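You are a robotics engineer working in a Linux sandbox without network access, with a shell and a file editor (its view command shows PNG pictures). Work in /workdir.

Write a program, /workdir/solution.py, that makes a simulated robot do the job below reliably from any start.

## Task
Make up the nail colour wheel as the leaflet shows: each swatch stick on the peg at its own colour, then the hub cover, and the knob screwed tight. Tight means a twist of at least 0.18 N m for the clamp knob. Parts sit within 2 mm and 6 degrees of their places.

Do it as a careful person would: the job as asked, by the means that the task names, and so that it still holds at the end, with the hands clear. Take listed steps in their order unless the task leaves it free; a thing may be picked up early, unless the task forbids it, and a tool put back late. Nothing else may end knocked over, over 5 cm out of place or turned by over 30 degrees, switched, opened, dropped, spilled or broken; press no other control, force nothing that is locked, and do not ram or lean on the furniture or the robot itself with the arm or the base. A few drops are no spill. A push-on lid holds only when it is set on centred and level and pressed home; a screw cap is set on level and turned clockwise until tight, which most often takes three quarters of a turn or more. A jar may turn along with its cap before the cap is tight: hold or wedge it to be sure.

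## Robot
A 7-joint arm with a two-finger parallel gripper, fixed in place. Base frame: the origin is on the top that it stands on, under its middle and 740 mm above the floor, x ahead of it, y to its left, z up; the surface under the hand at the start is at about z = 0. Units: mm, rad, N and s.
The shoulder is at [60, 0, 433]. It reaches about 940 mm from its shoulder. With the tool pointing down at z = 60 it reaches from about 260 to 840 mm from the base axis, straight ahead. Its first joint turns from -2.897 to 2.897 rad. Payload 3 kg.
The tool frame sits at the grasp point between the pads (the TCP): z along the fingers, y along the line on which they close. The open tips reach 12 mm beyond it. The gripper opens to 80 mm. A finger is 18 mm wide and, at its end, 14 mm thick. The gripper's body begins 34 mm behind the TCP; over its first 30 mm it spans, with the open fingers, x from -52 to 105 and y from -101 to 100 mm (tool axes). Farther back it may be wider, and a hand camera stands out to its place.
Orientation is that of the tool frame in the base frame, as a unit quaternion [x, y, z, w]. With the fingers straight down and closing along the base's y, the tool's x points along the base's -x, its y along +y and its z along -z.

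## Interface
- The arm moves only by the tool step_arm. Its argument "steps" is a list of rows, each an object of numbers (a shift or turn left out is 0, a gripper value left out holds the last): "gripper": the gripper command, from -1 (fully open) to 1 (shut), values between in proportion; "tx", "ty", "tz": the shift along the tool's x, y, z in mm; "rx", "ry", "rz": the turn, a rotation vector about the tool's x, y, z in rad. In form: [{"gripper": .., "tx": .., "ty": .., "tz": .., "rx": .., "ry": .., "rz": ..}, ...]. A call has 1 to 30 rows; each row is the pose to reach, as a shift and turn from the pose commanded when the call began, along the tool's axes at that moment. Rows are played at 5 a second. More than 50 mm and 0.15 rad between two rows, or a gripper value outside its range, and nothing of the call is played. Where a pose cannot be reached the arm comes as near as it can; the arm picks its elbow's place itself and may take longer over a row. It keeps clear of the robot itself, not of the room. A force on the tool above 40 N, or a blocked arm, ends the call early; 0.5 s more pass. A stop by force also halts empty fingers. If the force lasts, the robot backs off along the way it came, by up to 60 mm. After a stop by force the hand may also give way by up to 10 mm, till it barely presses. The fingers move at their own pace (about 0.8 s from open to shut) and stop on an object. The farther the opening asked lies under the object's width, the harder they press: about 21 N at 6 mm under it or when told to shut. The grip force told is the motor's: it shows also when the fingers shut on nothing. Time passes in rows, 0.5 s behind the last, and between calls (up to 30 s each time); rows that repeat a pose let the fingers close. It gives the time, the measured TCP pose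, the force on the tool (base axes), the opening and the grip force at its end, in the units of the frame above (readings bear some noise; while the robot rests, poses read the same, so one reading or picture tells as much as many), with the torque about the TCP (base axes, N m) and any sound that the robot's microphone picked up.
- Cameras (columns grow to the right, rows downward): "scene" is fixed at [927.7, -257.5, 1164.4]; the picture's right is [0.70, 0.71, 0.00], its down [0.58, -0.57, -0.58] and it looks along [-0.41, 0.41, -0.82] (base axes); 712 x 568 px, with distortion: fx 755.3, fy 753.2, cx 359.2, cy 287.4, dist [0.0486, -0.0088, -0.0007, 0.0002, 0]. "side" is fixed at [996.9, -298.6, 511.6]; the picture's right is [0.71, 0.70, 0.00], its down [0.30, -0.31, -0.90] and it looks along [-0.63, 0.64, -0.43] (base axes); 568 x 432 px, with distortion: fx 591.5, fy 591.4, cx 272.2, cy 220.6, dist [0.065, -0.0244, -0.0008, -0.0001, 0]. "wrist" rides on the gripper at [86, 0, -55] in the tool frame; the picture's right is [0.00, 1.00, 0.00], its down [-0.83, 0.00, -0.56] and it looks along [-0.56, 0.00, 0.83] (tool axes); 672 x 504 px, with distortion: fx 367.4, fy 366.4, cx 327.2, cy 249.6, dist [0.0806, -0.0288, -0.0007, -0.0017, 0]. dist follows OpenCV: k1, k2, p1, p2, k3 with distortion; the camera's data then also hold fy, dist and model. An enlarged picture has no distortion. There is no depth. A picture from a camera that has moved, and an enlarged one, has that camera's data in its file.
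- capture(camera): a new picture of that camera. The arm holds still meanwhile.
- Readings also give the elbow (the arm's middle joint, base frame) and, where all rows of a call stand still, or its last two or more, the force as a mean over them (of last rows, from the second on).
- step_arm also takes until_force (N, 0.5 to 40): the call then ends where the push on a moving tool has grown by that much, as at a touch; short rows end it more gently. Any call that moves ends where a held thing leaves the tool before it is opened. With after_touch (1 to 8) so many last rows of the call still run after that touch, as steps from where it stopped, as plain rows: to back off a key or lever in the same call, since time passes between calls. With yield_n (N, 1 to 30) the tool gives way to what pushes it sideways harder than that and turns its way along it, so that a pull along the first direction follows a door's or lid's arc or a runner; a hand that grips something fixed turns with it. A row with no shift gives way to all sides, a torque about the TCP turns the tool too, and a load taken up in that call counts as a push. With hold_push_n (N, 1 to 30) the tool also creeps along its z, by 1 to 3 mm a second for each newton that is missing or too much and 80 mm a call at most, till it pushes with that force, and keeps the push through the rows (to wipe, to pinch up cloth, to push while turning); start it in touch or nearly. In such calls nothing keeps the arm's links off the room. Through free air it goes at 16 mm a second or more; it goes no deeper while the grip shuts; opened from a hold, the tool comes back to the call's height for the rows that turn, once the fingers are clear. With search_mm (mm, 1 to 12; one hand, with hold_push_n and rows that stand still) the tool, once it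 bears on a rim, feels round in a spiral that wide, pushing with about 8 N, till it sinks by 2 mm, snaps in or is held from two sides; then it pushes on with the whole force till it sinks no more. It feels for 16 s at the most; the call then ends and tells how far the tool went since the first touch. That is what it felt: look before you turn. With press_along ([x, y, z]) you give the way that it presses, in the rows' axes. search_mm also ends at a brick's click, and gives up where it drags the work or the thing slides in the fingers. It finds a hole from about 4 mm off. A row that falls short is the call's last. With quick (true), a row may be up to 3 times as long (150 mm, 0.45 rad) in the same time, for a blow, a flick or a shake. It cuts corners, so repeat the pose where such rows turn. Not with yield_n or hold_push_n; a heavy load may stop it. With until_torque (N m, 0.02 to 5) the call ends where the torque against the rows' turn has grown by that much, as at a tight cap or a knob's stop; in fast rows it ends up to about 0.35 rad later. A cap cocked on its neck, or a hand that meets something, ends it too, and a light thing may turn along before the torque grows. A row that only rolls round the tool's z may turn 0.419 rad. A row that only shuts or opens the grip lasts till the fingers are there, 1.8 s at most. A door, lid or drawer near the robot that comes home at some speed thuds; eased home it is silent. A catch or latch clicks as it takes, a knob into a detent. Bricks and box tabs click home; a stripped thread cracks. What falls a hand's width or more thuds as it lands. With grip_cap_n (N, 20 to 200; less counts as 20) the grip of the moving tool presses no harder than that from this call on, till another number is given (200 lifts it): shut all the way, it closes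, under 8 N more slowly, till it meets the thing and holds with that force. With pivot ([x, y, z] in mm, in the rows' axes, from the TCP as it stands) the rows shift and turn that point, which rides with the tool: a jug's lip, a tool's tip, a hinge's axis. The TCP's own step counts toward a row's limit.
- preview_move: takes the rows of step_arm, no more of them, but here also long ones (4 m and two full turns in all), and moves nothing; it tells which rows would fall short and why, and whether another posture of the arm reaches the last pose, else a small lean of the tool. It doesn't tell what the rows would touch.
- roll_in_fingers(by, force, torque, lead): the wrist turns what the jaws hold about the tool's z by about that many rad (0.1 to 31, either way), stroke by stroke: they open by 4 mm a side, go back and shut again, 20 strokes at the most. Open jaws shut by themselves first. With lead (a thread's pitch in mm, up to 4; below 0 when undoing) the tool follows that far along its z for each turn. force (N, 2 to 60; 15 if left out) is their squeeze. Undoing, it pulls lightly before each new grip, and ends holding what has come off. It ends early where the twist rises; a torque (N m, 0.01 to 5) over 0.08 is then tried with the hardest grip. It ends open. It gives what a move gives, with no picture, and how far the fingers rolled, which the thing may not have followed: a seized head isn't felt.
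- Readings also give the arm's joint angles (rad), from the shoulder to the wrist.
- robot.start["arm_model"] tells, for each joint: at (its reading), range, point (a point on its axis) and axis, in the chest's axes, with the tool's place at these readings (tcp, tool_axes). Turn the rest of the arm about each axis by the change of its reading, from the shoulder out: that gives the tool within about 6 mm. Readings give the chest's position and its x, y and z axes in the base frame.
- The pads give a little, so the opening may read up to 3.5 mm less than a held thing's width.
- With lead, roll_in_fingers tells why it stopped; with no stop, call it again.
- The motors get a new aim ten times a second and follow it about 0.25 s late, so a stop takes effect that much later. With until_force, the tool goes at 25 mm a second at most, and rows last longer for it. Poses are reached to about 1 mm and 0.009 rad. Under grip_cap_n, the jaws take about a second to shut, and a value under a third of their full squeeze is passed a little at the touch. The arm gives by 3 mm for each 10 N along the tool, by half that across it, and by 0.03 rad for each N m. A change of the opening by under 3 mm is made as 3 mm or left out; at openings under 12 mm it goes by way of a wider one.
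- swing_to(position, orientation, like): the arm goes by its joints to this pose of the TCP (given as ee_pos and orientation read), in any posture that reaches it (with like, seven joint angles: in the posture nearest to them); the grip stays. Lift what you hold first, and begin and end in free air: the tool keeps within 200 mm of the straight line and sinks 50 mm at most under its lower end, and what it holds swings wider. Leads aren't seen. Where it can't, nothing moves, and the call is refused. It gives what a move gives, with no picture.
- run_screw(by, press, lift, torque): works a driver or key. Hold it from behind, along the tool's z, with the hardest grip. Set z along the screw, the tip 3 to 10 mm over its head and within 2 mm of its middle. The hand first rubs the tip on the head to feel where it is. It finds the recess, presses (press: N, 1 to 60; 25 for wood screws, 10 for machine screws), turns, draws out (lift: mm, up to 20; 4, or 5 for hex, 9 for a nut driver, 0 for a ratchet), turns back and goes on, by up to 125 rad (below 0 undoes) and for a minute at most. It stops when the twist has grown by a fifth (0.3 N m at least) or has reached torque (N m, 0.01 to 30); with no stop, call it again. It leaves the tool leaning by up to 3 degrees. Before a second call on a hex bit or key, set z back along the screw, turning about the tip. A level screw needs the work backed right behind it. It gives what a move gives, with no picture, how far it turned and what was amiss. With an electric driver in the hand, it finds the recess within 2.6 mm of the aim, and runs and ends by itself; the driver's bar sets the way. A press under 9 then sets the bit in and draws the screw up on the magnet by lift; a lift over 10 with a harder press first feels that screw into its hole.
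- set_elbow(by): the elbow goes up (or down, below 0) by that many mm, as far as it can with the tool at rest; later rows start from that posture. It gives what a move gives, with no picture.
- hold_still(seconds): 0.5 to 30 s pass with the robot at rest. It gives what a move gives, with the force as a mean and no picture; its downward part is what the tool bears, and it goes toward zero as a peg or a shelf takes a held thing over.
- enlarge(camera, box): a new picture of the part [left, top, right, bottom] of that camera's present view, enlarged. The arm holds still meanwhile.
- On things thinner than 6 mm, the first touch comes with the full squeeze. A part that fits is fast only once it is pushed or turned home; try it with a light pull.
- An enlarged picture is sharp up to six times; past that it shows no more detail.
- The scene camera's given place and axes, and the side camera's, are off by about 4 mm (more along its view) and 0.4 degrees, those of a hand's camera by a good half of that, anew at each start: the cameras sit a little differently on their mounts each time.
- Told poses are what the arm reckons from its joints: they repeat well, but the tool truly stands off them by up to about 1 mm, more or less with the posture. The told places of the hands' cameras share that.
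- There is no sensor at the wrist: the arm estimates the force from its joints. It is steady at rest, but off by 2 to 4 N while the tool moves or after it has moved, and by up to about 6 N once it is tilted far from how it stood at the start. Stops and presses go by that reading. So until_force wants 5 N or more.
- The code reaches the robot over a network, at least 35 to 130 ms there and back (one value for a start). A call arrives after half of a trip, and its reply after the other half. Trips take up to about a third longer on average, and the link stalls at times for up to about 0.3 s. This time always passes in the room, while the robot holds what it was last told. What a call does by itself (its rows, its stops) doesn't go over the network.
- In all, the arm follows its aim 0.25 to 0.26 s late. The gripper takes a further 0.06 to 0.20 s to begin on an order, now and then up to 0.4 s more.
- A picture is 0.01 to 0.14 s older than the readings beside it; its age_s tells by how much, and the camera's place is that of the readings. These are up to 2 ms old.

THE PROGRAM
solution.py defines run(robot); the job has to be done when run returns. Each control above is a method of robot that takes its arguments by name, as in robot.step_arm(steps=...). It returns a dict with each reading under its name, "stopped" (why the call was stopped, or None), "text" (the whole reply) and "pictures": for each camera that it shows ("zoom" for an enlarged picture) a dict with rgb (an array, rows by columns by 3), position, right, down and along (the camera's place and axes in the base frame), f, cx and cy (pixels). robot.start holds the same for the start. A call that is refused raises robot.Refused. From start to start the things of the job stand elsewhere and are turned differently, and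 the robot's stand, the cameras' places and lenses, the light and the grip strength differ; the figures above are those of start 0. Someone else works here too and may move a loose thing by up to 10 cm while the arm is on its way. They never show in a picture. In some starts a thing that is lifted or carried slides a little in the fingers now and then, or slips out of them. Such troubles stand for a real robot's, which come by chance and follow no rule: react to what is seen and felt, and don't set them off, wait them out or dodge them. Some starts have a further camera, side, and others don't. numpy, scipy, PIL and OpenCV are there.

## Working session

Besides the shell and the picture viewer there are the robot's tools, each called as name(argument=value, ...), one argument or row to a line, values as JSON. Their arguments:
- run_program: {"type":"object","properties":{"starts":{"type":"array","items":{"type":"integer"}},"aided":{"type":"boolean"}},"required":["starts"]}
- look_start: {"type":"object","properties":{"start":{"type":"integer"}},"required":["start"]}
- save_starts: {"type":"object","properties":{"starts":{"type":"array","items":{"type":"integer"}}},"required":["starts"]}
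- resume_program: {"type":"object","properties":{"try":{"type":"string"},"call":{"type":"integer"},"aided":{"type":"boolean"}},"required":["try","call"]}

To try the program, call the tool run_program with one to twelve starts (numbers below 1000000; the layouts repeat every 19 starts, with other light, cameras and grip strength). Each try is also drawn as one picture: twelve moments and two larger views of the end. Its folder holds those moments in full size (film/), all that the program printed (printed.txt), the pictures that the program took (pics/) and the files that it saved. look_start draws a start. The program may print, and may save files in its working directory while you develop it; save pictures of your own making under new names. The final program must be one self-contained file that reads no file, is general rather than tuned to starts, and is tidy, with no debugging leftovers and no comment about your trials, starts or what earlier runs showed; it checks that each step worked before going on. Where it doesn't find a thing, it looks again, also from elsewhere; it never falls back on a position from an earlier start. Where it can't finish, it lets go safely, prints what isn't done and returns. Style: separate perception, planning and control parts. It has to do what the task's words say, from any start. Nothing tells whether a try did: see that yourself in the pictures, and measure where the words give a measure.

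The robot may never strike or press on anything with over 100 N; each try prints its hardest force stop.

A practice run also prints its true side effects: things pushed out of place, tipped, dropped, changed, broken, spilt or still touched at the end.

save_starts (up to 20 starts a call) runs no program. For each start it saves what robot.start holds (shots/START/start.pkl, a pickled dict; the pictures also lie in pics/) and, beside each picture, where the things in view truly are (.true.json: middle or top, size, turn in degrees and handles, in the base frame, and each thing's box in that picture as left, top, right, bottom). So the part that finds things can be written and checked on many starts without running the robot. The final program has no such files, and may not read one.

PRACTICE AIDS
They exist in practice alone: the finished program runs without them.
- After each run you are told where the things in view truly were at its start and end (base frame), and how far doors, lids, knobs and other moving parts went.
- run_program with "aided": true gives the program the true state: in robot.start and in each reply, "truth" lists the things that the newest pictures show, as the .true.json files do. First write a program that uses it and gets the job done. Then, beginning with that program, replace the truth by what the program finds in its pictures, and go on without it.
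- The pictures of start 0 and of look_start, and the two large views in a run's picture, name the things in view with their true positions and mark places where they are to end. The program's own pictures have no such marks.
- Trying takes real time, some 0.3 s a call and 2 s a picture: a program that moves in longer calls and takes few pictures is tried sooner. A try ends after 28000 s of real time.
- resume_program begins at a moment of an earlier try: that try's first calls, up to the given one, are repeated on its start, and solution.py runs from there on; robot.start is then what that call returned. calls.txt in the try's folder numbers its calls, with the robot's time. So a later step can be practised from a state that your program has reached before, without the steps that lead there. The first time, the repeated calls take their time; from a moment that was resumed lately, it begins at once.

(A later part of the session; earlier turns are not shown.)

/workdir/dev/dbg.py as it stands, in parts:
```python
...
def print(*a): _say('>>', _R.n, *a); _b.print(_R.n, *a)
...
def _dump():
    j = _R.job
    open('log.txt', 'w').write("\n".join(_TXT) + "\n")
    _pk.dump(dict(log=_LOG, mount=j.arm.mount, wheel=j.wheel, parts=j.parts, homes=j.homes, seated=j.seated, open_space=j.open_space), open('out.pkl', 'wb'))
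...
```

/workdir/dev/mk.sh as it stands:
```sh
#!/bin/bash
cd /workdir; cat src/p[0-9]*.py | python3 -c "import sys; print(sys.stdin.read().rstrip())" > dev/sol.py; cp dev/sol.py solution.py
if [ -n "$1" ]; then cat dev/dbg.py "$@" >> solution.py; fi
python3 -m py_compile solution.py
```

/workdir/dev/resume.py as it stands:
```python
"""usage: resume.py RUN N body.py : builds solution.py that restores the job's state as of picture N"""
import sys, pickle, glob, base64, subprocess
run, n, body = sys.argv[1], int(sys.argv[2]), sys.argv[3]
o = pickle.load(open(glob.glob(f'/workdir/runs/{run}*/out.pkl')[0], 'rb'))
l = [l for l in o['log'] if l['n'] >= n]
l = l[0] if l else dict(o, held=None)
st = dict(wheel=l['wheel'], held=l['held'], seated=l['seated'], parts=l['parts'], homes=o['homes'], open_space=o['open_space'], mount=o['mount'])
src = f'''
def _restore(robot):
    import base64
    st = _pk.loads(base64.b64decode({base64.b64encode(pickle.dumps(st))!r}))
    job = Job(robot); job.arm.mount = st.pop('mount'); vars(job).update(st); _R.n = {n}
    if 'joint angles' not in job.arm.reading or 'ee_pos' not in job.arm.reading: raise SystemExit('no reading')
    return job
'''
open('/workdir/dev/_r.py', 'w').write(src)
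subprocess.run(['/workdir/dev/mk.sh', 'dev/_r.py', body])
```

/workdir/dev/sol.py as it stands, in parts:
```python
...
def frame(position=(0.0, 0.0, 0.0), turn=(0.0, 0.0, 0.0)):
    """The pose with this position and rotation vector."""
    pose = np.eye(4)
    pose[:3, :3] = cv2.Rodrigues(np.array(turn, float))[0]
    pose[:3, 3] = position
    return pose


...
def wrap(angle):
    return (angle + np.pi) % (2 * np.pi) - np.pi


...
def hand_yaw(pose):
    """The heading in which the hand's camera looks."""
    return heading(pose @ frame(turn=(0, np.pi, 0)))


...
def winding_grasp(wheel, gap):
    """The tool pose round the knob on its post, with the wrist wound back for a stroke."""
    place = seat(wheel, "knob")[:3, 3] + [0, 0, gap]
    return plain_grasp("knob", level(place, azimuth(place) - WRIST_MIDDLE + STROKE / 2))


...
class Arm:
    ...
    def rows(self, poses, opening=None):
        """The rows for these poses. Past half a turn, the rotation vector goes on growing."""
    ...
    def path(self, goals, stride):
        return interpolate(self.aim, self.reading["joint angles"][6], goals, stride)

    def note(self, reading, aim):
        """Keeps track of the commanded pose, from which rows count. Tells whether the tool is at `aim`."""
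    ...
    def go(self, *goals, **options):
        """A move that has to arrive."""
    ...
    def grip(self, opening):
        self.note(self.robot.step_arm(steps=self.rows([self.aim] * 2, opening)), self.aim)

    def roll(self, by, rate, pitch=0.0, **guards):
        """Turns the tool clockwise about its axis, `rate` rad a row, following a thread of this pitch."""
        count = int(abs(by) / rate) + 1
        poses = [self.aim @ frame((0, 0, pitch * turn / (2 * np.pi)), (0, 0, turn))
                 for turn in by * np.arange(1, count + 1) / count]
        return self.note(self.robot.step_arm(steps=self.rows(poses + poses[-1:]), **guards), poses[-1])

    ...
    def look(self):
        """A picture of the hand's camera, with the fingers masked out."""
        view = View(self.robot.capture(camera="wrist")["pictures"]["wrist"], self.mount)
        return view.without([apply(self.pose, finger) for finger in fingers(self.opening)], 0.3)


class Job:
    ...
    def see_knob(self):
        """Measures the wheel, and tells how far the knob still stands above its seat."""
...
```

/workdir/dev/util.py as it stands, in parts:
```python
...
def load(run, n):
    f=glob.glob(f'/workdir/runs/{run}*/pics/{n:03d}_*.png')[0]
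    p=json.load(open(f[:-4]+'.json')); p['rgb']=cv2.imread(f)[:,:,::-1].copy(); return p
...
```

View /workdir/dev/a.png

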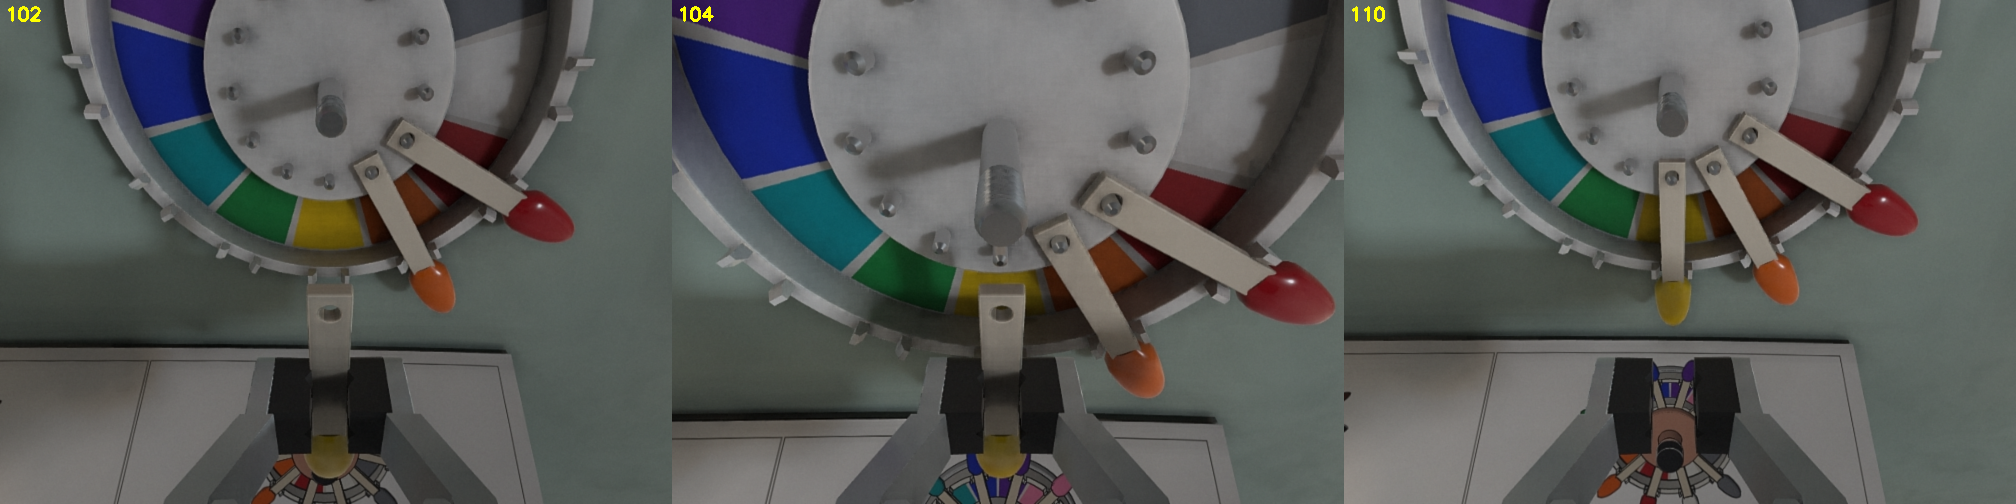

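```bash
cd /workdir && cat dev/x_knob.py; for r in 016 017 018; do echo == $r; cut -c1-300 runs/${r}_start13/printed.txt | head -40; done; echo; sed -n '/identify knob/,$p' runs/021_start17/log.txt | grep -v "  pv " | cut -c1-250 | head -70
```

```text
def run(robot):
    job = Job(robot); arm = job.arm; R = job.robot
    def st(tag):
        r = arm.reading
        print(tag, r['time_s'], r['ee_pos'][2], 'tw', round(twist(arm.pose, -r['joint angles'][6]), 2), 'F', r['force'], 'T', r['ft_torque'][2], r['width'], (r['stopped'] or '')[8:70], r.get('sound', ''))
    def tr():
        arm.look(); print('   truth', [(t['centre'], t['yaw']) for t in R.truth if 'knob' in t['name'] or 'base' in t['name']])
    def turn(by, rate, **g):
        n = int(np.ceil(abs(by) / rate)); rows = [dict(rz=by * (k + 1) / n) for k in range(n)]
        return arm.note(R.step_arm(steps=rows + rows[-1:], **g), arm.aim @ frame(turn=(0, 0, by)))
    try:
        job.spot_wheel(); job.calibrate(); job.survey(['cover', 'knob'])
        job.take('cover')
        yaw = azimuth(job.wheel[:3, 3])
        job.travel(at_height(placing('cover', job.wheel, job.held, yaw), 120)); job.see_held('cover')
        goal = placing('cover', job.wheel, job.held, yaw)
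        arm.go(raised(goal, 38.0)); arm.move(raised(goal, -4), stride=4.0, until_force=6); st('cover down'); job.release('cover')
        job.seated.append('cover')
        job.take('knob')
        yaw += 3.0
        job.travel(at_height(placing('knob', job.wheel, job.held, yaw), 120)); job.see_held('knob')
        job.travel(raised(placing('knob', job.wheel, job.held, yaw), 24)); job.see_held('knob')
        goal = placing('knob', job.wheel, job.held, yaw)
        print('goal', goal[:3, 3])
        arm.move(raised(goal, -4), stride=2.0, until_force=6); st('knob down'); tr()
        def centre(z, tw):
            view = arm.look()
            w = track_wheel(view.without(solids('knob', level((*job.wheel[:2, 3], z + 2.5)))), job.wheel, job.seated)
            if w is not None: job.wheel = w
            print('   seen', None if w is None else (w[:3, 3].round(1), np.degrees(heading(w)).round(1)), [(t['centre'], t['yaw']) for t in R.truth if 'knob' in t['name'] or 'base' in t['name']])
            arm.go(hand_pose((*job.wheel[:2, 3], z), azimuth(job.wheel[:3, 3]) + tw))
        def tw(): return twist(arm.pose, -arm.reading['joint angles'][6])
        z = 72.5
        for i in range(11):
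            arm.grip(44.0); turn(tw() - 3.0, 0.4); centre(z, 3.0)
            arm.grip(0.0)
            rows = [dict(rz=0.2 * k, tz=0.04 * k) for k in range(1, 24)]
            arm.note(R.step_arm(steps=rows, until_torque=0.3), arm.aim @ frame((0, 0, 0.92), (0, 0, 4.6))); st('turn')
            z -= 0.92
            if arm.reading['stopped']: break
        tr()
        arm.grip(44.0); st('open'); turn(tw() - 2.5, 0.4); centre(z + 0.5, 2.5); arm.grip(0.0); st('shut')
        turn(-0.4, 0.05); st('undo'); tr()
        for i in range(16):
            turn(0.05, 0.05); st('step')
            if i % 4 == 3: tr()
    finally:
        _dump()
== 016
54 cover down 82.4 [453.6, 335.3, 43.8] tw -0.0 F [0.1, 0.5, -0.1] T [0.15, 0.03, 0.13] 27.5 20.0 stopped in row 12: the force on the tool changed by as much as was asked; the commanded po 
75 goal [453.4956986  333.99681011  67.02353825]
76 knob down 114.3 [453.1, 333.4, 75.2] tw 3.2 F [-2.2, -3.3, -0.4] T [0.15, 0.03, -0.1] 31.1 19.9 stopped in row 10: the force on the tool changed by as much as was asked; the commanded po 
77    truth [([453.0, 333.0, 30.0], 177.0, 0), ([453.0, 334.0, 34.0], 161.0, 0), ([454.0, 334.0, 68.0], 24.0, 1)]
78 turn 116.2 [453.6, 332.5, 72.5] tw 1.95 F [-4.9, -6.0, 2.5] T [-0.32, 0.14, 0.02] 31.1 19.9  
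79 turn 117.7 [453.1, 333.5, 70.9] tw 0.7 F [-3.9, -4.3, 2.4] T [0.1, -0.02, 0.07] 31.1 20.1  
80 turn 119.3 [453.3, 333.4, 69.9] tw -0.55 F [-4.1, -2.8, 5.5] T [-0.38, -0.04, 0.09] 31.1 20.1  
81 turn 120.9 [453.4, 333.3, 69.4] tw -1.79 F [-6.9, -6.9, 6.3] T [-0.11, 0.06, 0.13] 31.3 19.7  
82    truth [([453.0, 333.0, 30.0], 177.0, 0), ([453.0, 334.0, 34.0], 161.0, 0), ([453.0, 333.0, 63.0], 100.0, 0)]
83 roll 171.5 [455.4, 333.1, 67.6] tw -1.25 F [-0.5, 1.2, -0.3] T [-0.02, -0.16, -0.08] 48.2 0.1  
83  {'mean force': [-0.18, 1.34, -0.76], 'fingers rolled': 12.008, 'strokes': 5}
84    truth [([456.0, 333.0, 30.0], 175.0, 0), ([456.0, 333.0, 34.0], 158.0, 0), ([456.0, 333.0, 61.0], 135.0, 0)]
85 roll 221.2 [457.5, 330.9, 64.2] tw -0.69 F [-1.9, 0.1, -0.4] T [-0.01, -0.19, -0.08] 48.2 0.1  
85  {'mean force': [-2.67, 0.82, -0.24], 'fingers rolled': 12.008, 'strokes': 5}
86    truth [([458.0, 331.0, 30.0], 173.0, 0), ([457.0, 332.0, 34.0], 157.0, 0), ([458.0, 331.0, 58.0], 168.0, 0)]
87 roll 271.5 [458.5, 330.1, 62.1] tw -0.14 F [-1.8, -0.7, 1.9] T [-0.08, -0.09, 0.01] 47.9 0.1  
87  {'mean force': [-1.37, -0.22, 1.0], 'fingers rolled': 12.008, 'strokes': 6}
88    truth [([458.0, 330.0, 30.0], 172.0, 0), ([458.0, 331.0, 34.0], 156.0, 0), ([458.0, 330.0, 56.0], -162.0, 0)]
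== 017
54 cover down 83.0 [454.3, 334.9, 43.9] tw 0.0 F [0.0, 0.9, 1.2] T 0.08 27.5 in row 12: the force on the tool changed by as much as was ask 
75 goal [453.89876379 334.29128757  67.6078104 ]
76 knob down 114.2 [453.6, 333.8, 78.2] tw 3.0 F [0.8, 0.4, -0.6] T -0.04 31.1 in row 9: the force on the tool changed by as much as was aske 
77    truth [([453.0, 334.0, 30.0], 177.0), ([455.0, 334.0, 71.0], 12.0)]
78 turn 116.0 [454.4, 333.6, 76.4] tw 2.29 F [-1.2, -0.4, 0.0] T 0.08 31.1 in row 5: the torque grew by the amount asked; the commanded p 
79    truth [([453.0, 334.0, 30.0], 177.0), ([455.0, 334.0, 69.0], -28.0)]
80 open 117.3 [454.4, 333.5, 76.3] tw 2.29 F [-0.7, 0.1, -0.8] T 0.08 44.3  
82    truth [([453.0, 334.0, 30.0], 177.0), ([453.0, 334.0, 64.0], -30.0)]
83 shut 119.5 [454.5, 333.4, 76.3] tw 2.5 F [-1.0, 0.4, -1.0] T 0.09 31.3  
84 undo 122.3 [458.3, 336.8, 69.3] tw 2.99 F [3.1, 1.7, 21.4] T -0.22 31.7  
85    truth [([453.0, 334.0, 30.0], 177.0), ([453.0, 334.0, 64.0], -27.0)]
86 step 123.3 [458.4, 336.7, 69.3] tw 2.96 F [4.7, 2.0, 21.5] T 0.02 31.7  
87 step 124.3 [458.5, 336.4, 69.2] tw 2.91 F [3.7, 2.9, 19.9] T -0.04 31.7  
88 step 125.3 [458.5, 336.2, 69.1] tw 2.86 F [4.7, 1.6, 19.9] T 0.01 31.7  
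89 step 126.3 [458.6, 335.9, 69.0] tw 2.81 F [0.9, 0.1, 19.9] T -0.08 31.7  
90 step 127.2 [458.6, 335.7, 69.1] tw 2.76 F [1.4, 0.3, 19.8] T 0.03 31.7  
91    truth [([453.0, 334.0, 30.0], 177.0), ([453.0, 334.0, 64.0], -40.0)]
92 step 128.4 [458.6, 335.4, 69.1] tw 2.71 F [3.8, -1.7, 20.9] T -0.06 31.7  
93 step 129.3 [458.7, 335.0, 68.9] tw 2.66 F [3.2, -3.3, 19.6] T -0.02 31.7  
94 step 130.3 [458.7, 334.8, 68.9] tw 2.61 F [1.6, -2.9, 20.4] T 0.03 31.7  
95 step 131.3 [458.7, 334.5, 68.8] tw 2.56 F [0.1, -3.9, 18.6] T -0.02 31.9  
96 step 132.3 [458.7, 334.3, 68.6] tw 2.51 F [0.0, -5.1, 19.6] T 0.01 31.9  
97    truth [([453.0, 334.0, 30.0], 177.0), ([453.0, 334.0, 64.0], -55.0)]
98 step 133.3 [458.7, 334.0, 68.6] tw 2.46 F [3.6, -6.4, 19.1] T 0.02 31.9  
99 step 134.3 [458.6, 333.8, 68.5] tw 2.41 F [2.5, -6.1, 20.4] T 0.07 31.9  
100 step 135.3 [458.9, 333.3, 68.3] tw 2.36 F [3.6, -4.5, 17.9] T 0.12 31.9  
101 step 136.2 [458.8, 333.1, 68.2] tw 2.31 F [2.6, -6.7, 18.3] T 0.2 31.9  
102 step 137.2 [458.8, 332.8, 68.0] tw 2.27 F [1.5, -7.1, 22.2] T 0.22 31.9  
103    truth [([453.0, 334.0, 30.0], 177.0), ([453.0, 334.0, 64.0], -69.0)]
104 step 138.3 [458.5, 332.6, 68.0] tw 2.21 F [2.6, -5.8, 20.0] T 0.2 32.0  
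105 step 139.2 [458.4, 332.3, 68.0] tw 2.17 F [2.7, -6.2, 20.6] T 0.18 32.0  
106 step 140.2 [458.3, 332.1, 67.9] tw 2.11 F [1.6, -6.9, 20.5] T 0.18 32.0  
107 step 141.2 [458.2, 332.0, 67.9] tw 2.06 F [-0.2, -7.6, 18.1] T 0.15 32.0  
108 step 142.1 [458.0, 331.8, 67.8] tw 2.01 F [-0.3, -9.6, 18.0] T 0.13 32.0  
109    truth [([453.0, 334.0, 30.0], 177.0), ([453.0, 334.0, 64.0], -84.0)]
110 step 143.3 [457.9, 331.6, 67.8] tw 1.96 F [-1.6, -10.0, 20.5] T 0.12 32.0  
111 step 144.3 [457.7, 331.5, 67.7] tw 1.91 F [0.4, -12.5, 17.0] T 0.13 32.0  
112 step 145.3 [457.8, 331.2, 67.5] tw 1.87 F [-1.2, -13.3, 18.8] T 0.2 32.0  
113 step 146.2 [457.6, 331.0, 67.4] tw 1.81 F [-1.7, -13.5, 19.6] T 0.13 32.0  
114 step 147.2 [457.4, 330.9, 67.4] tw 1.76 F [-2.8, -12.4, 18.5] T 0.1 32.0  
== 018
54 cover down 83.0 43.9 tw -0.0 F [0.2, 0.8, 1.2] T 0.08 27.5 in row 12: the force on the tool changed by as much as was ask 
75 goal [454.05123382 334.22959493  66.62028855]
76 knob down 114.8 76.7 tw 3.0 F [-0.4, -0.4, -0.4] T 0.02 31.1 in row 9: the force on the tool changed by as much as was aske 
77    truth [([453.0, 334.0, 30.0], 177.0), ([454.0, 335.0, 70.0], 12.0)]
80    seen (array([453.9, 333.6,   0.1]), np.float64(-92.6)) [([453.0, 334.0, 30.0], 177.0), ([453.0, 334.0, 64.0], 12.0)]
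83 turn 125.9 72.1 tw -1.61 F [-3.3, 2.3, -0.5] T -0.06 31.1  
86    seen (array([453.9, 333.1,   0.1]), np.float64(-92.6)) [([454.0, 333.0, 30.0], 177.0), ([454.0, 333.0, 63.0], 108.0)]
89 turn 138.6 71.0 tw -1.6 F [-3.5, 4.3, -0.2] T 0.07 31.0  
92    seen (array([454.1, 332.8,  -0.1]), np.float64(-92.7)) [([454.0, 333.0, 30.0], 177.0), ([454.0, 333.0, 62.0], -155.0)]
95 turn 152.8 69.7 tw -1.6 F [-2.8, 3.0, -0.7] T -0.04 31.3  
98    seen (array([454.1, 332.7,  -0.1]), np.float64(-92.7)) [([454.0, 333.0, 30.0], 177.0), ([454.0, 333.0, 61.0], -59.0)]
101 turn 165.2 68.6 tw -1.61 F [-4.6, 0.6, 0.6] T -0.03 31.5  
104    seen (array([454.8, 332.2,  -0.1]), np.float64(-92.8)) [([454.0, 333.0, 30.0], 177.0), ([454.0, 333.0, 60.0], 37.0)]
107 turn 178.3 67.4 tw -1.6 F [-1.9, 0.3, 0.1] T -0.08 31.3  
110    seen (array([455. , 331.9,   0. ]), np.float64(-92.9)) [([455.0, 332.0, 30.0], 177.0), ([455.0, 332.0, 59.0], 135.0)]
113 turn 190.7 67.1 tw -1.61 F [-1.5, 3.5, 0.2] T -0.08 31.1  
116    seen (array([455.2, 331.7,   0.2]), np.float64(-92.9)) [([455.0, 332.0, 30.0], 177.0), ([455.0, 332.0, 58.0], -129.0)]
119 turn 203.7 66.1 tw -1.6 F [-1.0, 0.7, -1.0] T 0.2 31.1  
122    seen (array([455.2, 331.6,  -0.1]), np.float64(-92.9)) [([455.0, 332.0, 30.0], 177.0), ([455.0, 332.0, 57.0], -33.0)]
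125 turn 216.1 65.3 tw -1.6 F [-3.8, 1.4, -0.1] T 0.02 31.3  
128    seen (array([455.4, 331.3,   0.1]), np.float64(-92.9)) [([455.0, 332.0, 30.0], 177.0), ([455.0, 332.0, 57.0], 63.0)]
131 turn 228.1 64.2 tw -1.6 F [-2.9, 3.1, 0.4] T -0.05 31.5  
134    seen (array([455.7, 331. ,  -0.2]), np.float64(-93.0)) [([455.0, 331.0, 30.0], 177.0), ([455.0, 331.0, 56.0], 159.0)]
137 turn 241.8 63.7 tw -0.47 F [-1.1, 0.4, 2.1] T -0.18 31.0 in row 18: the torque grew by the amount asked; the commanded  
138    truth [([456.0, 331.0, 30.0], 177.0), ([456.0, 331.0, 55.0], -34.0)]
139 open 243.1 63.7 tw -0.46 F [-0.7, 0.5, 2.0] T -0.02 43.9  
141    seen (array([455.9, 330.7,  -0.1]), np.float64(-93.0)) [([456.0, 331.0, 30.0], 177.0), ([456.0, 331.0, 55.0], -33.0)]
143 shut 247.7 63.6 tw 2.51 F [-0.7, 2.2, 1.1] T 0.26 31.3  
144 undo 250.1 63.6 tw 2.9 F [0.1, -0.5, 0.8] T -0.04 31.1  
145    truth [([456.0, 331.0, 30.0], 177.0), ([456.0, 331.0, 55.0], -16.0)]
146 step 251.1 63.6 tw 2.86 F [-0.8, 1.3, 0.4] T 0.0 31.1  
147 step 252.1 63.6 tw 2.8 F [-1.5, 0.9, 1.9] T -0.01 31.1  
148 step 253.1 63.6 tw 2.75 F [-0.2, 2.2, 0.1] T 0.12 31.1  
149 step 254.0 63.6 tw 2.71 F [-1.2, 0.5, 0.0] T 0.11 31.1  
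150    truth [([456.0, 331.0, 30.0], 177.0), ([456.0, 331.0, 55.0], -27.0)]
151 step 255.1 63.6 tw 2.66 F [-0.8, -0.8, 1.7] T 0.16 31.1  
152 step 256.0 63.5 tw 2.61 F [-0.9, -0.5, 1.3] T 0.16 31.1  
153 step 257.0 63.5 tw 2.56 F [-0.6, 1.2, 0.5] T 0.33 31.1  
154 step 258.0 63.5 tw 2.51 F [-0.2, -0.3, -0.1] T 0.24 31.1  
155    truth [([456.0, 331.0, 30.0], 177.0), ([456.0, 331.0, 55.0], -38.0)]

  397 identify knob [768.5 274.6  39.5] [-1.  -2.2  0.2] [ 0.  0. -0.]
  405 fit_held [ 0.7  0.1 -0.7] [ 0.1 -3.7  0. ] q=0.92 ski:1.00 top:0.83
  405 track_wheel [0.2 0.  0.3] [ 0.  0. -0.]
  407 fit_held [ 0.5 -0.2 -0.2] [-0.2  1.1 -0. ] q=1.00 ski:1.00 top:1.00
  407 track_wheel [-0.2  0.4 -0.1] [0. 0. 0.]
  413 track_wheel [-0.3 -0.4 -0.1] [ 0.  0. -0.]
  413 knob_gap 6.73
  418 track_wheel [-0.   0.1  0.1] [ 0.  0. -0.]
  418 knob_gap 6.78
>> 422    held 0.13 spring -0.17 False
  424 track_wheel [0.4 0.2 0.1] [ 0.  0. -0.]
  424 knob_gap 6.12
>> 428    held 0.08 spring 0.13 False
  430 track_wheel [-0.4 -0.1 -0.2] [ 0.   0.  -0.1]
  430 knob_gap 5.23
>> 434    held -0.05 spring 0.00 False
  436 track_wheel [-0.  -0.1  0.3] [0. 0. 0.]
  436 knob_gap 4.4
>> 440    held 0.02 spring -0.20 False
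  442 track_wheel [ 0.3 -0.  -0.2] [0. 0. 0.]
  442 knob_gap 3.59
>> 446    held 0.07 spring 0.33 False
  448 track_wheel [ 0.  -0.5 -0. ] [0. 0. 0.]
  448 knob_gap 2.71
>> 452    held -0.08 spring 0.13 False
  454 track_wheel [0.2 0.5 0.4] [ 0.   0.  -0.1]
  454 knob_gap 1.9
>> 458    held -0.04 spring 0.10 False
  460 track_wheel [ 0.  -0.1 -0.4] [ 0.  0. -0.]
  460 knob_gap 1.09
>> 464    held -0.04 spring 0.07 False
  466 track_wheel [ 0.4 -0.5  0.2] [ 0.  0. -0.]
  466 knob_gap 0.22
>> 470    held 0.08 spring 0.07 False
  472 track_wheel [ 0.1  0.1 -0.1] [ 0.  0. -0.]
  472 knob_gap -0.58
   [475 726s step_arm] [447.4, 310.4, 62.2] F=[-1.7, -0.2, 0.8] T=[-0.03, 0.06, -0.19] w=31.0 row 8: the torque grew by the amount asked; the commanded pose is now the measured one  | 
   [476 728s step_arm] [447.5, 310.2, 62.2] F=[-0.6, -0.4, 0.2] T=[-0.13, 0.2, -0.37] w=31.0 row 3: the torque grew by the amount asked; the commanded pose is now the measured one  | 
>> 477    held -0.24 spring -0.23 True
  479 track_wheel [0.7 1.  0.1] [ 0.   0.  -3.8]
  479 knob_gap -0.64
   [482 734s step_arm] [446.3, 312.2, 63.2] F=[-0.8, -0.8, 0.9] T=[0.04, 0.0, -0.48] w=31.0 row 2: the torque grew by the amount asked; the commanded pose is now the measured one  | 
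   [483 735s step_arm] [447.2, 312.7, 62.9] F=[-1.4, -1.5, 0.6] T=[0.14, -0.16, -0.38] w=31.0 row 3: the torque grew by the amount asked; the commanded pose is now the measured one  | 
>> 484    held -0.28 spring -0.23 True
  486 track_wheel [-0.2  0.4  0.1] [0.  0.  1.9]
  486 knob_gap -0.65
INSPECT
  491 track_wheel [ 0.3  0.1 -0.2] [0.  0.  0.1]
  496 track_wheel [-0.3 -0.  -0.1] [ 0.  0. -0.]
  496 fit_seated red q=0.80 nai:0.98 roo:1.00 sid:0.57
  496 fit_seated orange q=0.84 nai:1.00 roo:1.00 sid:0.65
  496 fit_seated yellow q=0.79 nai:0.98 roo:1.00 sid:0.56
  496 fit_seated green q=0.84 nai:1.00 roo:1.00 sid:0.65
  496 fit_seated teal q=0.80 nai:0.85 roo:1.00 sid:0.69
  496 fit_seated blue q=0.84 nai:1.00 roo:1.00 sid:0.65
  496 fit_seated purple q=0.82 nai:1.00 roo:1.00 sid:0.60
  496 fit_seated pink q=0.88 nai:1.00 roo:1.00 sid:0.74
  496 fit_seated brown q=0.79 nai:1.00 roo:1.00 sid:0.53
  496 fit_seated black q=0.85 nai:1.00 roo:1.00 sid:0.68
  496 fit_seated grey q=0.87 nai:0.98 roo:1.00 sid:0.72
  496 fit_seated white q=0.72 nai:1.00 roo:0.40 sid:0.60
>> 496 done
```

```bash
cd /workdir && cat > dev/x_t.py <<'E'
def run(robot):
    job = _restore(robot); arm = job.arm; R = job.robot
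    def T(n=5):
        v = []
        for _ in range(n): arm.reading = R.hold_still(seconds=0.5); v.append(arm.torque)
        return np.array(v)
    def tr():
        arm.look(); return [t['yaw'] for t in R.truth if 'knob' in t['name'] or 'base' in t['name']]
    def st(tag):
        r = arm.reading; t0 = arm.torque; t = T()
        _b.print(tag, r['ee_pos'], 'j7', r['joint angles'][6], 'F', r['force'], 'T', t0, t, round(t.mean(), 2), r['width'], r['grasp_force'], tr(), r.get('sound', ''))
    try:
        arm.reading = R.hold_still(seconds=0.5); arm.aim = arm.pose
        arm.go(winding_grasp(job.wheel, -0.6)); st('open')
        arm.grip(0.0); st('shut')
        for i in range(5):
            arm.roll(0.3, 0.1); st('turn')
        for i in range(8):
            arm.roll(0.12, 0.06); st('step')
        arm.grip(46.0); st('open')
        arm.go(winding_grasp(job.wheel, -0.6)); arm.grip(0.0); st('shut')
        for i in range(8):
            arm.roll(0.1, 0.03, hold_push_n=8.0); st('push')
        arm.grip(46.0); st('open')
    finally:
        _dump()
E
python3 dev/resume.py 021_start17 472 dev/x_t.py
```

```text
(no output)
```

resume_program(
  try="021_start17",
  call=472,
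  aided=true,
)

```text
start 17: the program ran to its end; ended at 908 s after 184 calls; force stops 0; side effects: none; picture: runs/023_start17/film.png
truly, at the start (base frame, mm): colour wheel base middle [447.0, 313.0, 30.0], turned -66.0 degrees; swatch stick middle [203.0, 188.0, 34.0], turned 173.0 degrees; swatch stick middle [648.0, 294.0, 34.0], turned 9.0 degrees; swatch stick middle [218.0, 301.0, 34.0], turned 173.0 degrees; swatch stick middle [198.0, 151.0, 34.0], turned 173.0 degrees; swatch stick middle [636.0, 369.0, 34.0], turned 9.0 degrees; swatch stick middle [660.0, 219.0, 34.0], turned 9.0 degrees; swatch stick middle [213.0, 264.0, 34.0], turned 173.0 degrees; swatch stick middle [666.0, 181.0, 34.0], turned 9.0 degrees; swatch stick middle [223.0, 339.0, 34.0], turned 173.0 degrees; swatch stick middle [642.0, 331.0, 34.0], turned 9.0 degrees; swatch stick middle [208.0, 226.0, 34.0], turned 173.0 degrees; swatch stick middle [654.0, 256.0, 34.0], turned 9.0 degrees; hub cover middle [96.0, 260.0, 31.0], turned 173.0 degrees; clamp knob middle [768.0, 273.0, 31.0], turned -171.0 degrees; colour wheel leaflet middle [472.0, 559.0, 133.0], turned -6.0 degrees
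truly, at the end (base frame, mm): colour wheel base middle [446.0, 311.0, 30.0], turned -110.0 degrees; swatch stick middle [512.0, 287.0, 24.0], turned -20.0 degrees; swatch stick middle [491.0, 257.0, 24.0], turned -50.0 degrees; swatch stick middle [458.0, 242.0, 24.0], turned -80.0 degrees; swatch stick middle [422.0, 245.0, 24.0], turned -110.0 degrees; swatch stick middle [392.0, 266.0, 24.0], turned -140.0 degrees; swatch stick middle [377.0, 299.0, 24.0], turned -170.0 degrees; swatch stick middle [381.0, 335.0, 24.0], turned 159.0 degrees; swatch stick middle [402.0, 364.0, 24.0], turned 130.0 degrees; swatch stick middle [434.0, 379.0, 24.0], turned 100.0 degrees; swatch stick middle [470.0, 376.0, 24.0], turned 70.0 degrees; swatch stick middle [499.0, 356.0, 24.0], turned 40.0 degrees; swatch stick middle [515.0, 323.0, 24.0], turned 10.0 degrees; hub cover middle [446.0, 311.0, 35.0], turned -95.0 degrees; clamp knob middle [446.0, 311.0, 56.0], turned 123.0 degrees; colour wheel leaflet middle [472.0, 559.0, 133.0], turned -6.0 degrees
5, 62.3] j7 -1.335 F [-1.1, -1.7, -1.5] T 0.18 [ 0.05 -0.02  0.03  0.05  0.04] 0.03 31.0 27.1 [-74.0, 162.0] 
step [446.5, 310.8, 62.5] j7 -1.243 F [-0.1, 0.8, -3.3] T 0.04 [0.01 0.06 0.14 0.09 0.1 ] 0.08 31.0 27.0 [-80.0, 156.0] 
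step [446.5, 310.9, 62.5] j7 -1.148 F [-1.4, -0.2, -3.8] T 0.0 [-0.05  0.09  0.04 -0.04 -0.09] -0.01 31.3 27.6 [-85.0, 151.0] 
step [446.4, 310.8, 62.5] j7 -1.058 F [1.0, -0.4, -3.7] T -0.03 [-0.01 -0.19  0.01 -0.04  0.04] -0.04 31.3 26.6 [-91.0, 145.0] 
step [446.3, 311.3, 62.5] j7 -0.97 F [-1.5, 1.0, -2.6] T 0.08 [-0.1  -0.14 -0.15 -0.21 -0.02] -0.12 31.3 27.4 [-96.0, 140.0] 
step [446.3, 310.9, 62.5] j7 -0.881 F [-0.8, -0.2, -1.7] T 0.03 [-0.11 -0.09 -0.2  -0.09 -0.24] -0.15 31.3 27.5 [-101.0, 135.0] 
step [446.2, 311.0, 62.4] j7 -0.792 F [-0.9, 0.7, -2.8] T 0.12 [ 0.02 -0.09 -0.1  -0.02 -0.02] -0.04 31.3 27.5 [-105.0, 130.0] 
step [446.3, 311.2, 62.4] j7 -0.702 F [-2.2, -1.9, -0.6] T 0.18 [ 0.16  0.01 -0.02  0.06 -0.01] 0.04 31.3 27.1 [-108.0, 127.0] 
step [446.0, 310.8, 62.4] j7 -0.614 F [-1.8, 0.8, -1.5] T -0.05 [-0.17 -0.05  0.03 -0.06  0.07] -0.04 31.0 26.7 [-110.0, 125.0] 
open [446.0, 311.1, 63.2] j7 -0.609 F [0.9, -0.4, -0.3] T 0.02 [0.02 0.01 0.01 0.01 0.02] 0.01 45.9 0.2 [-110.0, 125.0] 
shut [446.8, 311.6, 63.5] j7 -2.571 F [-2.6, 0.0, 1.7] T 0.05 [ 0.   -0.04 -0.13 -0.01 -0.08] -0.05 31.0 26.8 [-110.0, 125.0] 
push [447.2, 311.9, 63.2] j7 -2.482 F [-0.6, -1.1, 7.4] T 0.38 [0.28 0.22 0.08 0.15 0.28] 0.2 31.3 27.3 [-110.0, 125.0] 
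push [447.4, 311.9, 62.6] j7 -2.391 F [-1.3, -0.3, 8.6] T 0.28 [0.31 0.17 0.12 0.06 0.09] 0.15 31.3 27.1 [-110.0, 125.0] 
push [447.5, 311.9, 62.2] j7 -2.299 F [0.6, -0.8, 7.8] T 0.17 [ 0.06  0.14  0.02  0.15 -0.06] 0.06 31.3 27.1 [-110.0, 125.0] 
push [447.9, 311.9, 62.2] j7 -2.211 F [0.0, -0.9, 7.8] T 0.25 [ 0.25  0.   -0.02  0.01  0.14] 0.08 31.0 27.1 [-110.0, 124.0] 
push [447.7, 311.8, 62.2] j7 -2.126 F [-1.2, -1.4, 8.7] T 0.38 [0.19 0.28 0.11 0.19 0.17] 0.19 30.7 27.1 [-110.0, 124.0] 
push [448.6, 311.9, 62.3] j7 -2.039 F [-0.9, -0.9, 6.8] T 0.18 [-0.05  0.12  0.03  0.02 -0.08] 0.01 31.0 27.3 [-110.0, 123.0] 
push [449.1, 311.8, 62.2] j7 -1.953 F [2.9, 0.0, 6.9] T 0.17 [ 0.13 -0.02 -0.13 -0.12 -0.05] -0.04 31.3 26.5 [-110.0, 123.0] 
push [448.9, 311.6, 62.2] j7 -1.871 F [0.2, -3.4, 7.7] T -0.07 [-0.02 -0.09 -0.15 -0.21 -0.23] -0.14 31.3 26.9 [-110.0, 123.0] 
open [448.9, 311.6, 62.1] j7 -1.868 F [-1.0, -1.0, 0.1] T -0.17 [-0.18 -0.18 -0.17 -0.17 -0.17] -0.17 46.2 0.0 [-110.0, 123.0]
```

```bash
cd /workdir && cat runs/023_start17/printed.txt | cut -c1-200; ls -la solution.py src
```

```text
open [447.0, 311.6, 63.0] j7 -2.571 F [-0.8, 0.2, 0.9] T -0.06 [-0.06 -0.06 -0.06 -0.06 -0.05] -0.06 45.9 0.0 [-65.0, -152.0] 
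shut [446.5, 310.6, 62.9] j7 -2.574 F [0.5, -2.7, 0.4] T -0.37 [-0.32 -0.33 -0.36 -0.34 -0.32] -0.33 31.0 26.8 [-65.0, -152.0] 
turn [446.6, 310.6, 62.9] j7 -2.316 F [-0.8, -2.0, 0.6] T -0.08 [ 0.01  0.1  -0.07 -0.05 -0.07] -0.02 30.7 26.4 [-65.0, -165.0] 
turn [446.7, 310.6, 62.9] j7 -2.059 F [0.4, -0.7, 1.2] T 0.03 [-0.12 -0.24 -0.28 -0.11 -0.12] -0.17 31.0 26.7 [-65.0, -179.0] 
turn [447.3, 310.6, 62.9] j7 -1.806 F [0.3, -3.5, 1.2] T 0.05 [-0.12  0.04 -0.01 -0.03 -0.17] -0.06 31.3 27.0 [-65.0, 177.0] 
turn [446.0, 310.9, 62.8] j7 -1.559 F [-2.1, -2.3, 0.0] T 0.24 [0.13 0.27 0.23 0.15 0.26] 0.21 30.7 26.9 [-65.0, 174.0] 
turn [446.5, 311.5, 62.3] j7 -1.335 F [-1.1, -1.7, -1.5] T 0.18 [ 0.05 -0.02  0.03  0.05  0.04] 0.03 31.0 27.1 [-74.0, 162.0] 
step [446.5, 310.8, 62.5] j7 -1.243 F [-0.1, 0.8, -3.3] T 0.04 [0.01 0.06 0.14 0.09 0.1 ] 0.08 31.0 27.0 [-80.0, 156.0] 
step [446.5, 310.9, 62.5] j7 -1.148 F [-1.4, -0.2, -3.8] T 0.0 [-0.05  0.09  0.04 -0.04 -0.09] -0.01 31.3 27.6 [-85.0, 151.0] 
step [446.4, 310.8, 62.5] j7 -1.058 F [1.0, -0.4, -3.7] T -0.03 [-0.01 -0.19  0.01 -0.04  0.04] -0.04 31.3 26.6 [-91.0, 145.0] 
step [446.3, 311.3, 62.5] j7 -0.97 F [-1.5, 1.0, -2.6] T 0.08 [-0.1  -0.14 -0.15 -0.21 -0.02] -0.12 31.3 27.4 [-96.0, 140.0] 
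step [446.3, 310.9, 62.5] j7 -0.881 F [-0.8, -0.2, -1.7] T 0.03 [-0.11 -0.09 -0.2  -0.09 -0.24] -0.15 31.3 27.5 [-101.0, 135.0] 
step [446.2, 311.0, 62.4] j7 -0.792 F [-0.9, 0.7, -2.8] T 0.12 [ 0.02 -0.09 -0.1  -0.02 -0.02] -0.04 31.3 27.5 [-105.0, 130.0] 
step [446.3, 311.2, 62.4] j7 -0.702 F [-2.2, -1.9, -0.6] T 0.18 [ 0.16  0.01 -0.02  0.06 -0.01] 0.04 31.3 27.1 [-108.0, 127.0] 
step [446.0, 310.8, 62.4] j7 -0.614 F [-1.8, 0.8, -1.5] T -0.05 [-0.17 -0.05  0.03 -0.06  0.07] -0.04 31.0 26.7 [-110.0, 125.0] 
open [446.0, 311.1, 63.2] j7 -0.609 F [0.9, -0.4, -0.3] T 0.02 [0.02 0.01 0.01 0.01 0.02] 0.01 45.9 0.2 [-110.0, 125.0] 
shut [446.8, 311.6, 63.5] j7 -2.571 F [-2.6, 0.0, 1.7] T 0.05 [ 0.   -0.04 -0.13 -0.01 -0.08] -0.05 31.0 26.8 [-110.0, 125.0] 
push [447.2, 311.9, 63.2] j7 -2.482 F [-0.6, -1.1, 7.4] T 0.38 [0.28 0.22 0.08 0.15 0.28] 0.2 31.3 27.3 [-110.0, 125.0] 
push [447.4, 311.9, 62.6] j7 -2.391 F [-1.3, -0.3, 8.6] T 0.28 [0.31 0.17 0.12 0.06 0.09] 0.15 31.3 27.1 [-110.0, 125.0] 
push [447.5, 311.9, 62.2] j7 -2.299 F [0.6, -0.8, 7.8] T 0.17 [ 0.06  0.14  0.02  0.15 -0.06] 0.06 31.3 27.1 [-110.0, 125.0] 
push [447.9, 311.9, 62.2] j7 -2.211 F [0.0, -0.9, 7.8] T 0.25 [ 0.25  0.   -0.02  0.01  0.14] 0.08 31.0 27.1 [-110.0, 124.0] 
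push [447.7, 311.8, 62.2] j7 -2.126 F [-1.2, -1.4, 8.7] T 0.38 [0.19 0.28 0.11 0.19 0.17] 0.19 30.7 27.1 [-110.0, 124.0] 
push [448.6, 311.9, 62.3] j7 -2.039 F [-0.9, -0.9, 6.8] T 0.18 [-0.05  0.12  0.03  0.02 -0.08] 0.01 31.0 27.3 [-110.0, 123.0] 
push [449.1, 311.8, 62.2] j7 -1.953 F [2.9, 0.0, 6.9] T 0.17 [ 0.13 -0.02 -0.13 -0.12 -0.05] -0.04 31.3 26.5 [-110.0, 123.0] 
push [448.9, 311.6, 62.2] j7 -1.871 F [0.2, -3.4, 7.7] T -0.07 [-0.02 -0.09 -0.15 -0.21 -0.23] -0.14 31.3 26.9 [-110.0, 123.0] 
open [448.9, 311.6, 62.1] j7 -1.868 F [-1.0, -1.0, 0.1] T -0.17 [-0.18 -0.18 -0.17 -0.17 -0.17] -0.17 46.2 0.0 [-110.0, 123.0] 
-rw-r--r-- 1 agent agent 72745 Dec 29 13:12 solution.py

src:
total 76
drwxr-xr-x  2 agent agent  4096 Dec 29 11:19 .
drwxr-xr-x 10 agent agent  4096 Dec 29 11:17 ..
-rw-r--r--  1 agent agent  6439 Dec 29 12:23 p0_head.py
-rw-r--r--  1 agent agent 31346 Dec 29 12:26 p1_see.py
-rw-r--r--  1 agent agent  6162 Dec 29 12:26 p2_plan.py
-rw-r--r--  1 agent agent  4787 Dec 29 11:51 p3_control.py
-rw-r--r--  1 agent agent 12017 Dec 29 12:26 p4_job.py
```

```bash
cd /workdir && python3 - <<'E'
import pickle,numpy as np,sys
sys.path.insert(0,'dev')
from sol import *
o=pickle.load(open('runs/023_start17/out.pkl','rb'))
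print([t for t in o['log'][-1]['truth'] if 'knob' in t['name']])
print(o['log'][-1]['reading']['text'])
print([round(hand_yaw(frame(l['reading']['ee_pos'],Rotation.from_quat(l['reading']['orientation']).as_rotvec())),3) for l in o['log']])
E
cat > dev/x_t.py <<'E'
def run(robot):
    job = _restore(robot); arm = job.arm; R = job.robot
    def tr():
        arm.look(); y = [t['yaw'] for t in R.truth if 'knob' in t['name'] or 'base' in t['name']]
        return y[0], round(np.degrees(wrap(np.radians(y[1] - y[0]))))
    def st(tag):
        r = arm.reading
        _b.print(tag, r['ee_pos'][2], 'yaw', round(hand_yaw(arm.pose), 2), 'Fz', r['force'][2], 'T', arm.torque, (r['stopped'] or '')[:22], r.get('sound', ''), tr())
    def ready(grip=True):
        arm.grip(46.0); job.see_knob(); arm.go(winding_grasp(job.wheel, -0.6))
        if grip: arm.grip(0.0)
    try:
        arm.reading = R.hold_still(seconds=0.5); arm.aim = arm.pose
        ready(False)
        for t in (0.03, 0.06, 0.1, 0.15, 0.2):
            arm.roll(0.8, 0.1, until_torque=t); _b.print('air', t, (arm.reading['stopped'] or '')[:22], arm.torque)
        for t in (0.18, 0.25, 0.35, 0.5):
            ready(False)
            r = R.roll_in_fingers(by=2.0, force=20.0, torque=t, lead=1.25); arm.reading = r; arm.aim = arm.pose
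            _b.print('RIF', t, r['text'].split('time_s')[0][:260], {k: v for k, v in r.items() if k not in robot.start and k not in ('text', 'truth', 'mean force')}, r['text'].split('chest axes')[-1][60:300].replace('\n', ' ')); st('  ')
        for t in (0.2, 0.3, 0.4, 0.5, 0.65):
            ready(); st('shut')
            arm.roll(0.9, 0.1, until_torque=t, hold_push_n=6.0); st(f'guard {t}')
    finally:
        _dump()
E
python3 dev/resume.py 021_start17 472 dev/x_t.py
```

```text
[{'name': 'clamp knob', 'centre': [446.0, 311.0, 56.0], 'size': [32.0, 32.0, 21.0], 'yaw': 123.0, 'tilt': 0, 'foot_top_z': [46.0, 67.0]}]
time_s: 908.2
ee_pos: [449.0, 311.6, 62.1]
orientation: [1.0, 0.01, 0.0, 0.001]
force: [-1.0, -1.1, 0.1]
mean force: [-1.02, -1.05, 0.15]
ft_torque: [0.07, 0.02, -0.17]
width: 46.2
grasp_force: 0.1
joint angles: [0.19, 0.73, 0.361, 2.232, -0.855, 0.319, -1.868]
elbow: [317.7, 78.9, 616.9]
chest position: [0.0, -0.2, 432.9]
chest axes: [[1.0, 0.0, 0.0], [0.0, 1.0, 0.0], [0.0, 0.0, 1.0]]
[-2.321, -2.321, -2.618, -2.917, 3.062, 2.765, 2.469, 2.345, 2.221, 2.106, 1.988, 1.866, 1.748, 1.627, 1.501, 1.501, -2.321, -2.42, -2.522, -2.618, -2.726, -2.818, -2.923, -3.021, -3.122, -3.122]
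```

resume_program(
  try="021_start17",
  call=472,
  aided=true,
)

```text
start 17: the program ran to its end; ended at 840 s after 64 calls; force stops 0; side effects: wheel knob is still touched; picture: runs/024_start17/film.png
truly, at the start (base frame, mm): colour wheel base middle [447.0, 313.0, 30.0], turned -66.0 degrees; swatch stick middle [203.0, 188.0, 34.0], turned 173.0 degrees; swatch stick middle [648.0, 294.0, 34.0], turned 9.0 degrees; swatch stick middle [218.0, 301.0, 34.0], turned 173.0 degrees; swatch stick middle [198.0, 151.0, 34.0], turned 173.0 degrees; swatch stick middle [636.0, 369.0, 34.0], turned 9.0 degrees; swatch stick middle [660.0, 219.0, 34.0], turned 9.0 degrees; swatch stick middle [213.0, 264.0, 34.0], turned 173.0 degrees; swatch stick middle [666.0, 181.0, 34.0], turned 9.0 degrees; swatch stick middle [223.0, 339.0, 34.0], turned 173.0 degrees; swatch stick middle [642.0, 331.0, 34.0], turned 9.0 degrees; swatch stick middle [208.0, 226.0, 34.0], turned 173.0 degrees; swatch stick middle [654.0, 256.0, 34.0], turned 9.0 degrees; hub cover middle [96.0, 260.0, 31.0], turned 173.0 degrees; clamp knob middle [768.0, 273.0, 31.0], turned -171.0 degrees; colour wheel leaflet middle [472.0, 559.0, 133.0], turned -6.0 degrees
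truly, at the end (base frame, mm): colour wheel base middle [446.0, 310.0, 30.0], turned -66.0 degrees; swatch stick middle [509.0, 339.0, 24.0], turned 25.0 degrees; swatch stick middle [515.0, 303.0, 24.0], turned -6.0 degrees; swatch stick middle [502.0, 269.0, 24.0], turned -36.0 degrees; swatch stick middle [474.0, 245.0, 24.0], turned -66.0 degrees; swatch stick middle [438.0, 240.0, 24.0], turned -96.0 degrees; swatch stick middle [405.0, 253.0, 24.0], turned -126.0 degrees; swatch stick middle [382.0, 281.0, 24.0], turned -156.0 degrees; swatch stick middle [376.0, 317.0, 24.0], turned 174.0 degrees; swatch stick middle [389.0, 350.0, 24.0], turned 144.0 degrees; swatch stick middle [417.0, 373.0, 24.0], turned 114.0 degrees; swatch stick middle [452.0, 379.0, 24.0], turned 84.0 degrees; swatch stick middle [486.0, 366.0, 24.0], turned 54.0 degrees; hub cover middle [446.0, 309.0, 35.0], turned -50.0 degrees; clamp knob middle [446.0, 310.0, 56.0], turned 170.0 degrees; colour wheel leaflet middle [472.0, 559.0, 133.0], turned -6.0 degrees
air 0.03 stopped in row 3: the  -0.2
air 0.06 stopped in row 3: the  -0.06
air 0.1  0.0
air 0.15  -0.14
air 0.2  -0.09
RIF 0.18  {'fingers rolled': 0.035, 'strokes': 2} s rolled: 0.035 strokes: 2 stopped: the twist at the wrist rose to the torque asked for
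   62.3 yaw -2.41 Fz 0.6 T 0.21 the twist at the wrist  (-65.0, -92)
RIF 0.25  {'fingers rolled': 0.297, 'strokes': 2} s rolled: 0.297 strokes: 2 stopped: the twist at the wrist rose to the torque asked for
   63.3 yaw -2.81 Fz -0.3 T -0.13 the twist at the wrist  (-65.0, -107)
RIF 0.35  {'fingers rolled': 2.007, 'strokes': 3} s rolled: 2.007 strokes: 3
   62.9 yaw 2.42 Fz 0.6 T -0.12   (-65.0, -113)
RIF 0.5  {'fingers rolled': 2.007, 'strokes': 2} s rolled: 2.007 strokes: 2
   62.9 yaw 1.96 Fz 0.4 T -0.12   (-66.0, -117)
shut 63.8 yaw -2.32 Fz 0.6 T -0.07   (-66.0, -117)
guard 0.2 63.7 yaw -2.4 Fz 1.0 T -0.45 stopped in row 3: the   (-66.0, -115)
shut 63.6 yaw -2.31 Fz 0.0 T -0.07   (-66.0, -115)
guard 0.3 63.4 yaw -2.37 Fz -0.1 T -0.37 stopped in row 3: the   (-66.0, -114)
shut 63.4 yaw -2.32 Fz 1.3 T 0.1   (-66.0, -114)
guard 0.4 63.2 yaw -2.5 Fz 0.9 T -0.29 stopped in row 3: the   (-66.0, -120)
shut 63.3 yaw -2.31 Fz 0.3 T 0.06   (-66.0, -120)
guard 0.5 62.4 yaw 3.08 Fz 2.7 T 0.05   (-66.0, -123)
shut 61.5 yaw -2.33 Fz 2.3 T -0.08   (-66.0, -123)
guard 0.65 61.2 yaw -2.53 Fz 0.8 T -0.31 stopped in row 3: the   (-66.0, -124)
```

```bash
cd /workdir && cat > dev/x_t.py <<'E'
def run(robot):
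    job = _restore(robot); arm = job.arm; R = job.robot
    def tr():
        arm.look(); y = [t['yaw'] for t in R.truth if 'knob' in t['name'] or 'base' in t['name']]
        return y[0], round(np.degrees(wrap(np.radians(y[1] - y[0])))), [t['centre'] for t in R.truth if 'base' in t['name']][0]
    def st(tag, look=True):
        r = arm.reading
        _b.print(tag, r['ee_pos'], 'F', r.get('mean force', r['force']), 'T', arm.torque, r['width'], (r['stopped'] or '')[:22], r.get('sound', ''), tr() if look else '')
    def ready(grip=True):
        arm.grip(46.0); g = job.see_knob(); arm.go(winding_grasp(job.wheel, -0.6))
        if grip: arm.grip(0.0)
    def step(**k): arm.reading = R.step_arm(steps=[k] * 4); arm.aim = arm.pose
    try:
        arm.reading = R.hold_still(seconds=0.5); arm.aim = arm.pose
        ready(); step(tz=0.0); st('shut')
        for i in range(3): step(tz=-3.0); st('lift', i == 2)
        step(tz=1.0); st('lift', False)
        for i in range(4): step(tz=2.0); st('down', False)
        ready()
        for i in range(8): step(tz=2.0); st('push', False)
        ready(False); st('open')
        for by, rate, push in ((0.4, 0.05, 8), (0.4, 0.05, 8), (1.0, 0.1, 8), (1.0, 0.3, 8), (4.2, 0.3, 8), (4.2, 0.3, 8), (2.5, 0.1, 8), (4.2, 0.4, 5)):
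            arm.grip(0.0); arm.note(R.step_arm(steps=arm.rows([arm.aim] * 4), hold_push_n=push), arm.aim)
            arm.roll(by, rate, hold_push_n=push); st(f'{by} {rate} {push}', False)
            T = arm.torque; arm.grip(46.0); _b.print('    drop', round(T - arm.torque, 2), tr())
            arm.roll(-by, 0.4); ready(False)
    finally:
        _dump()
E
python3 dev/resume.py 021_start17 472 dev/x_t.py
```

```text
(no output)
```

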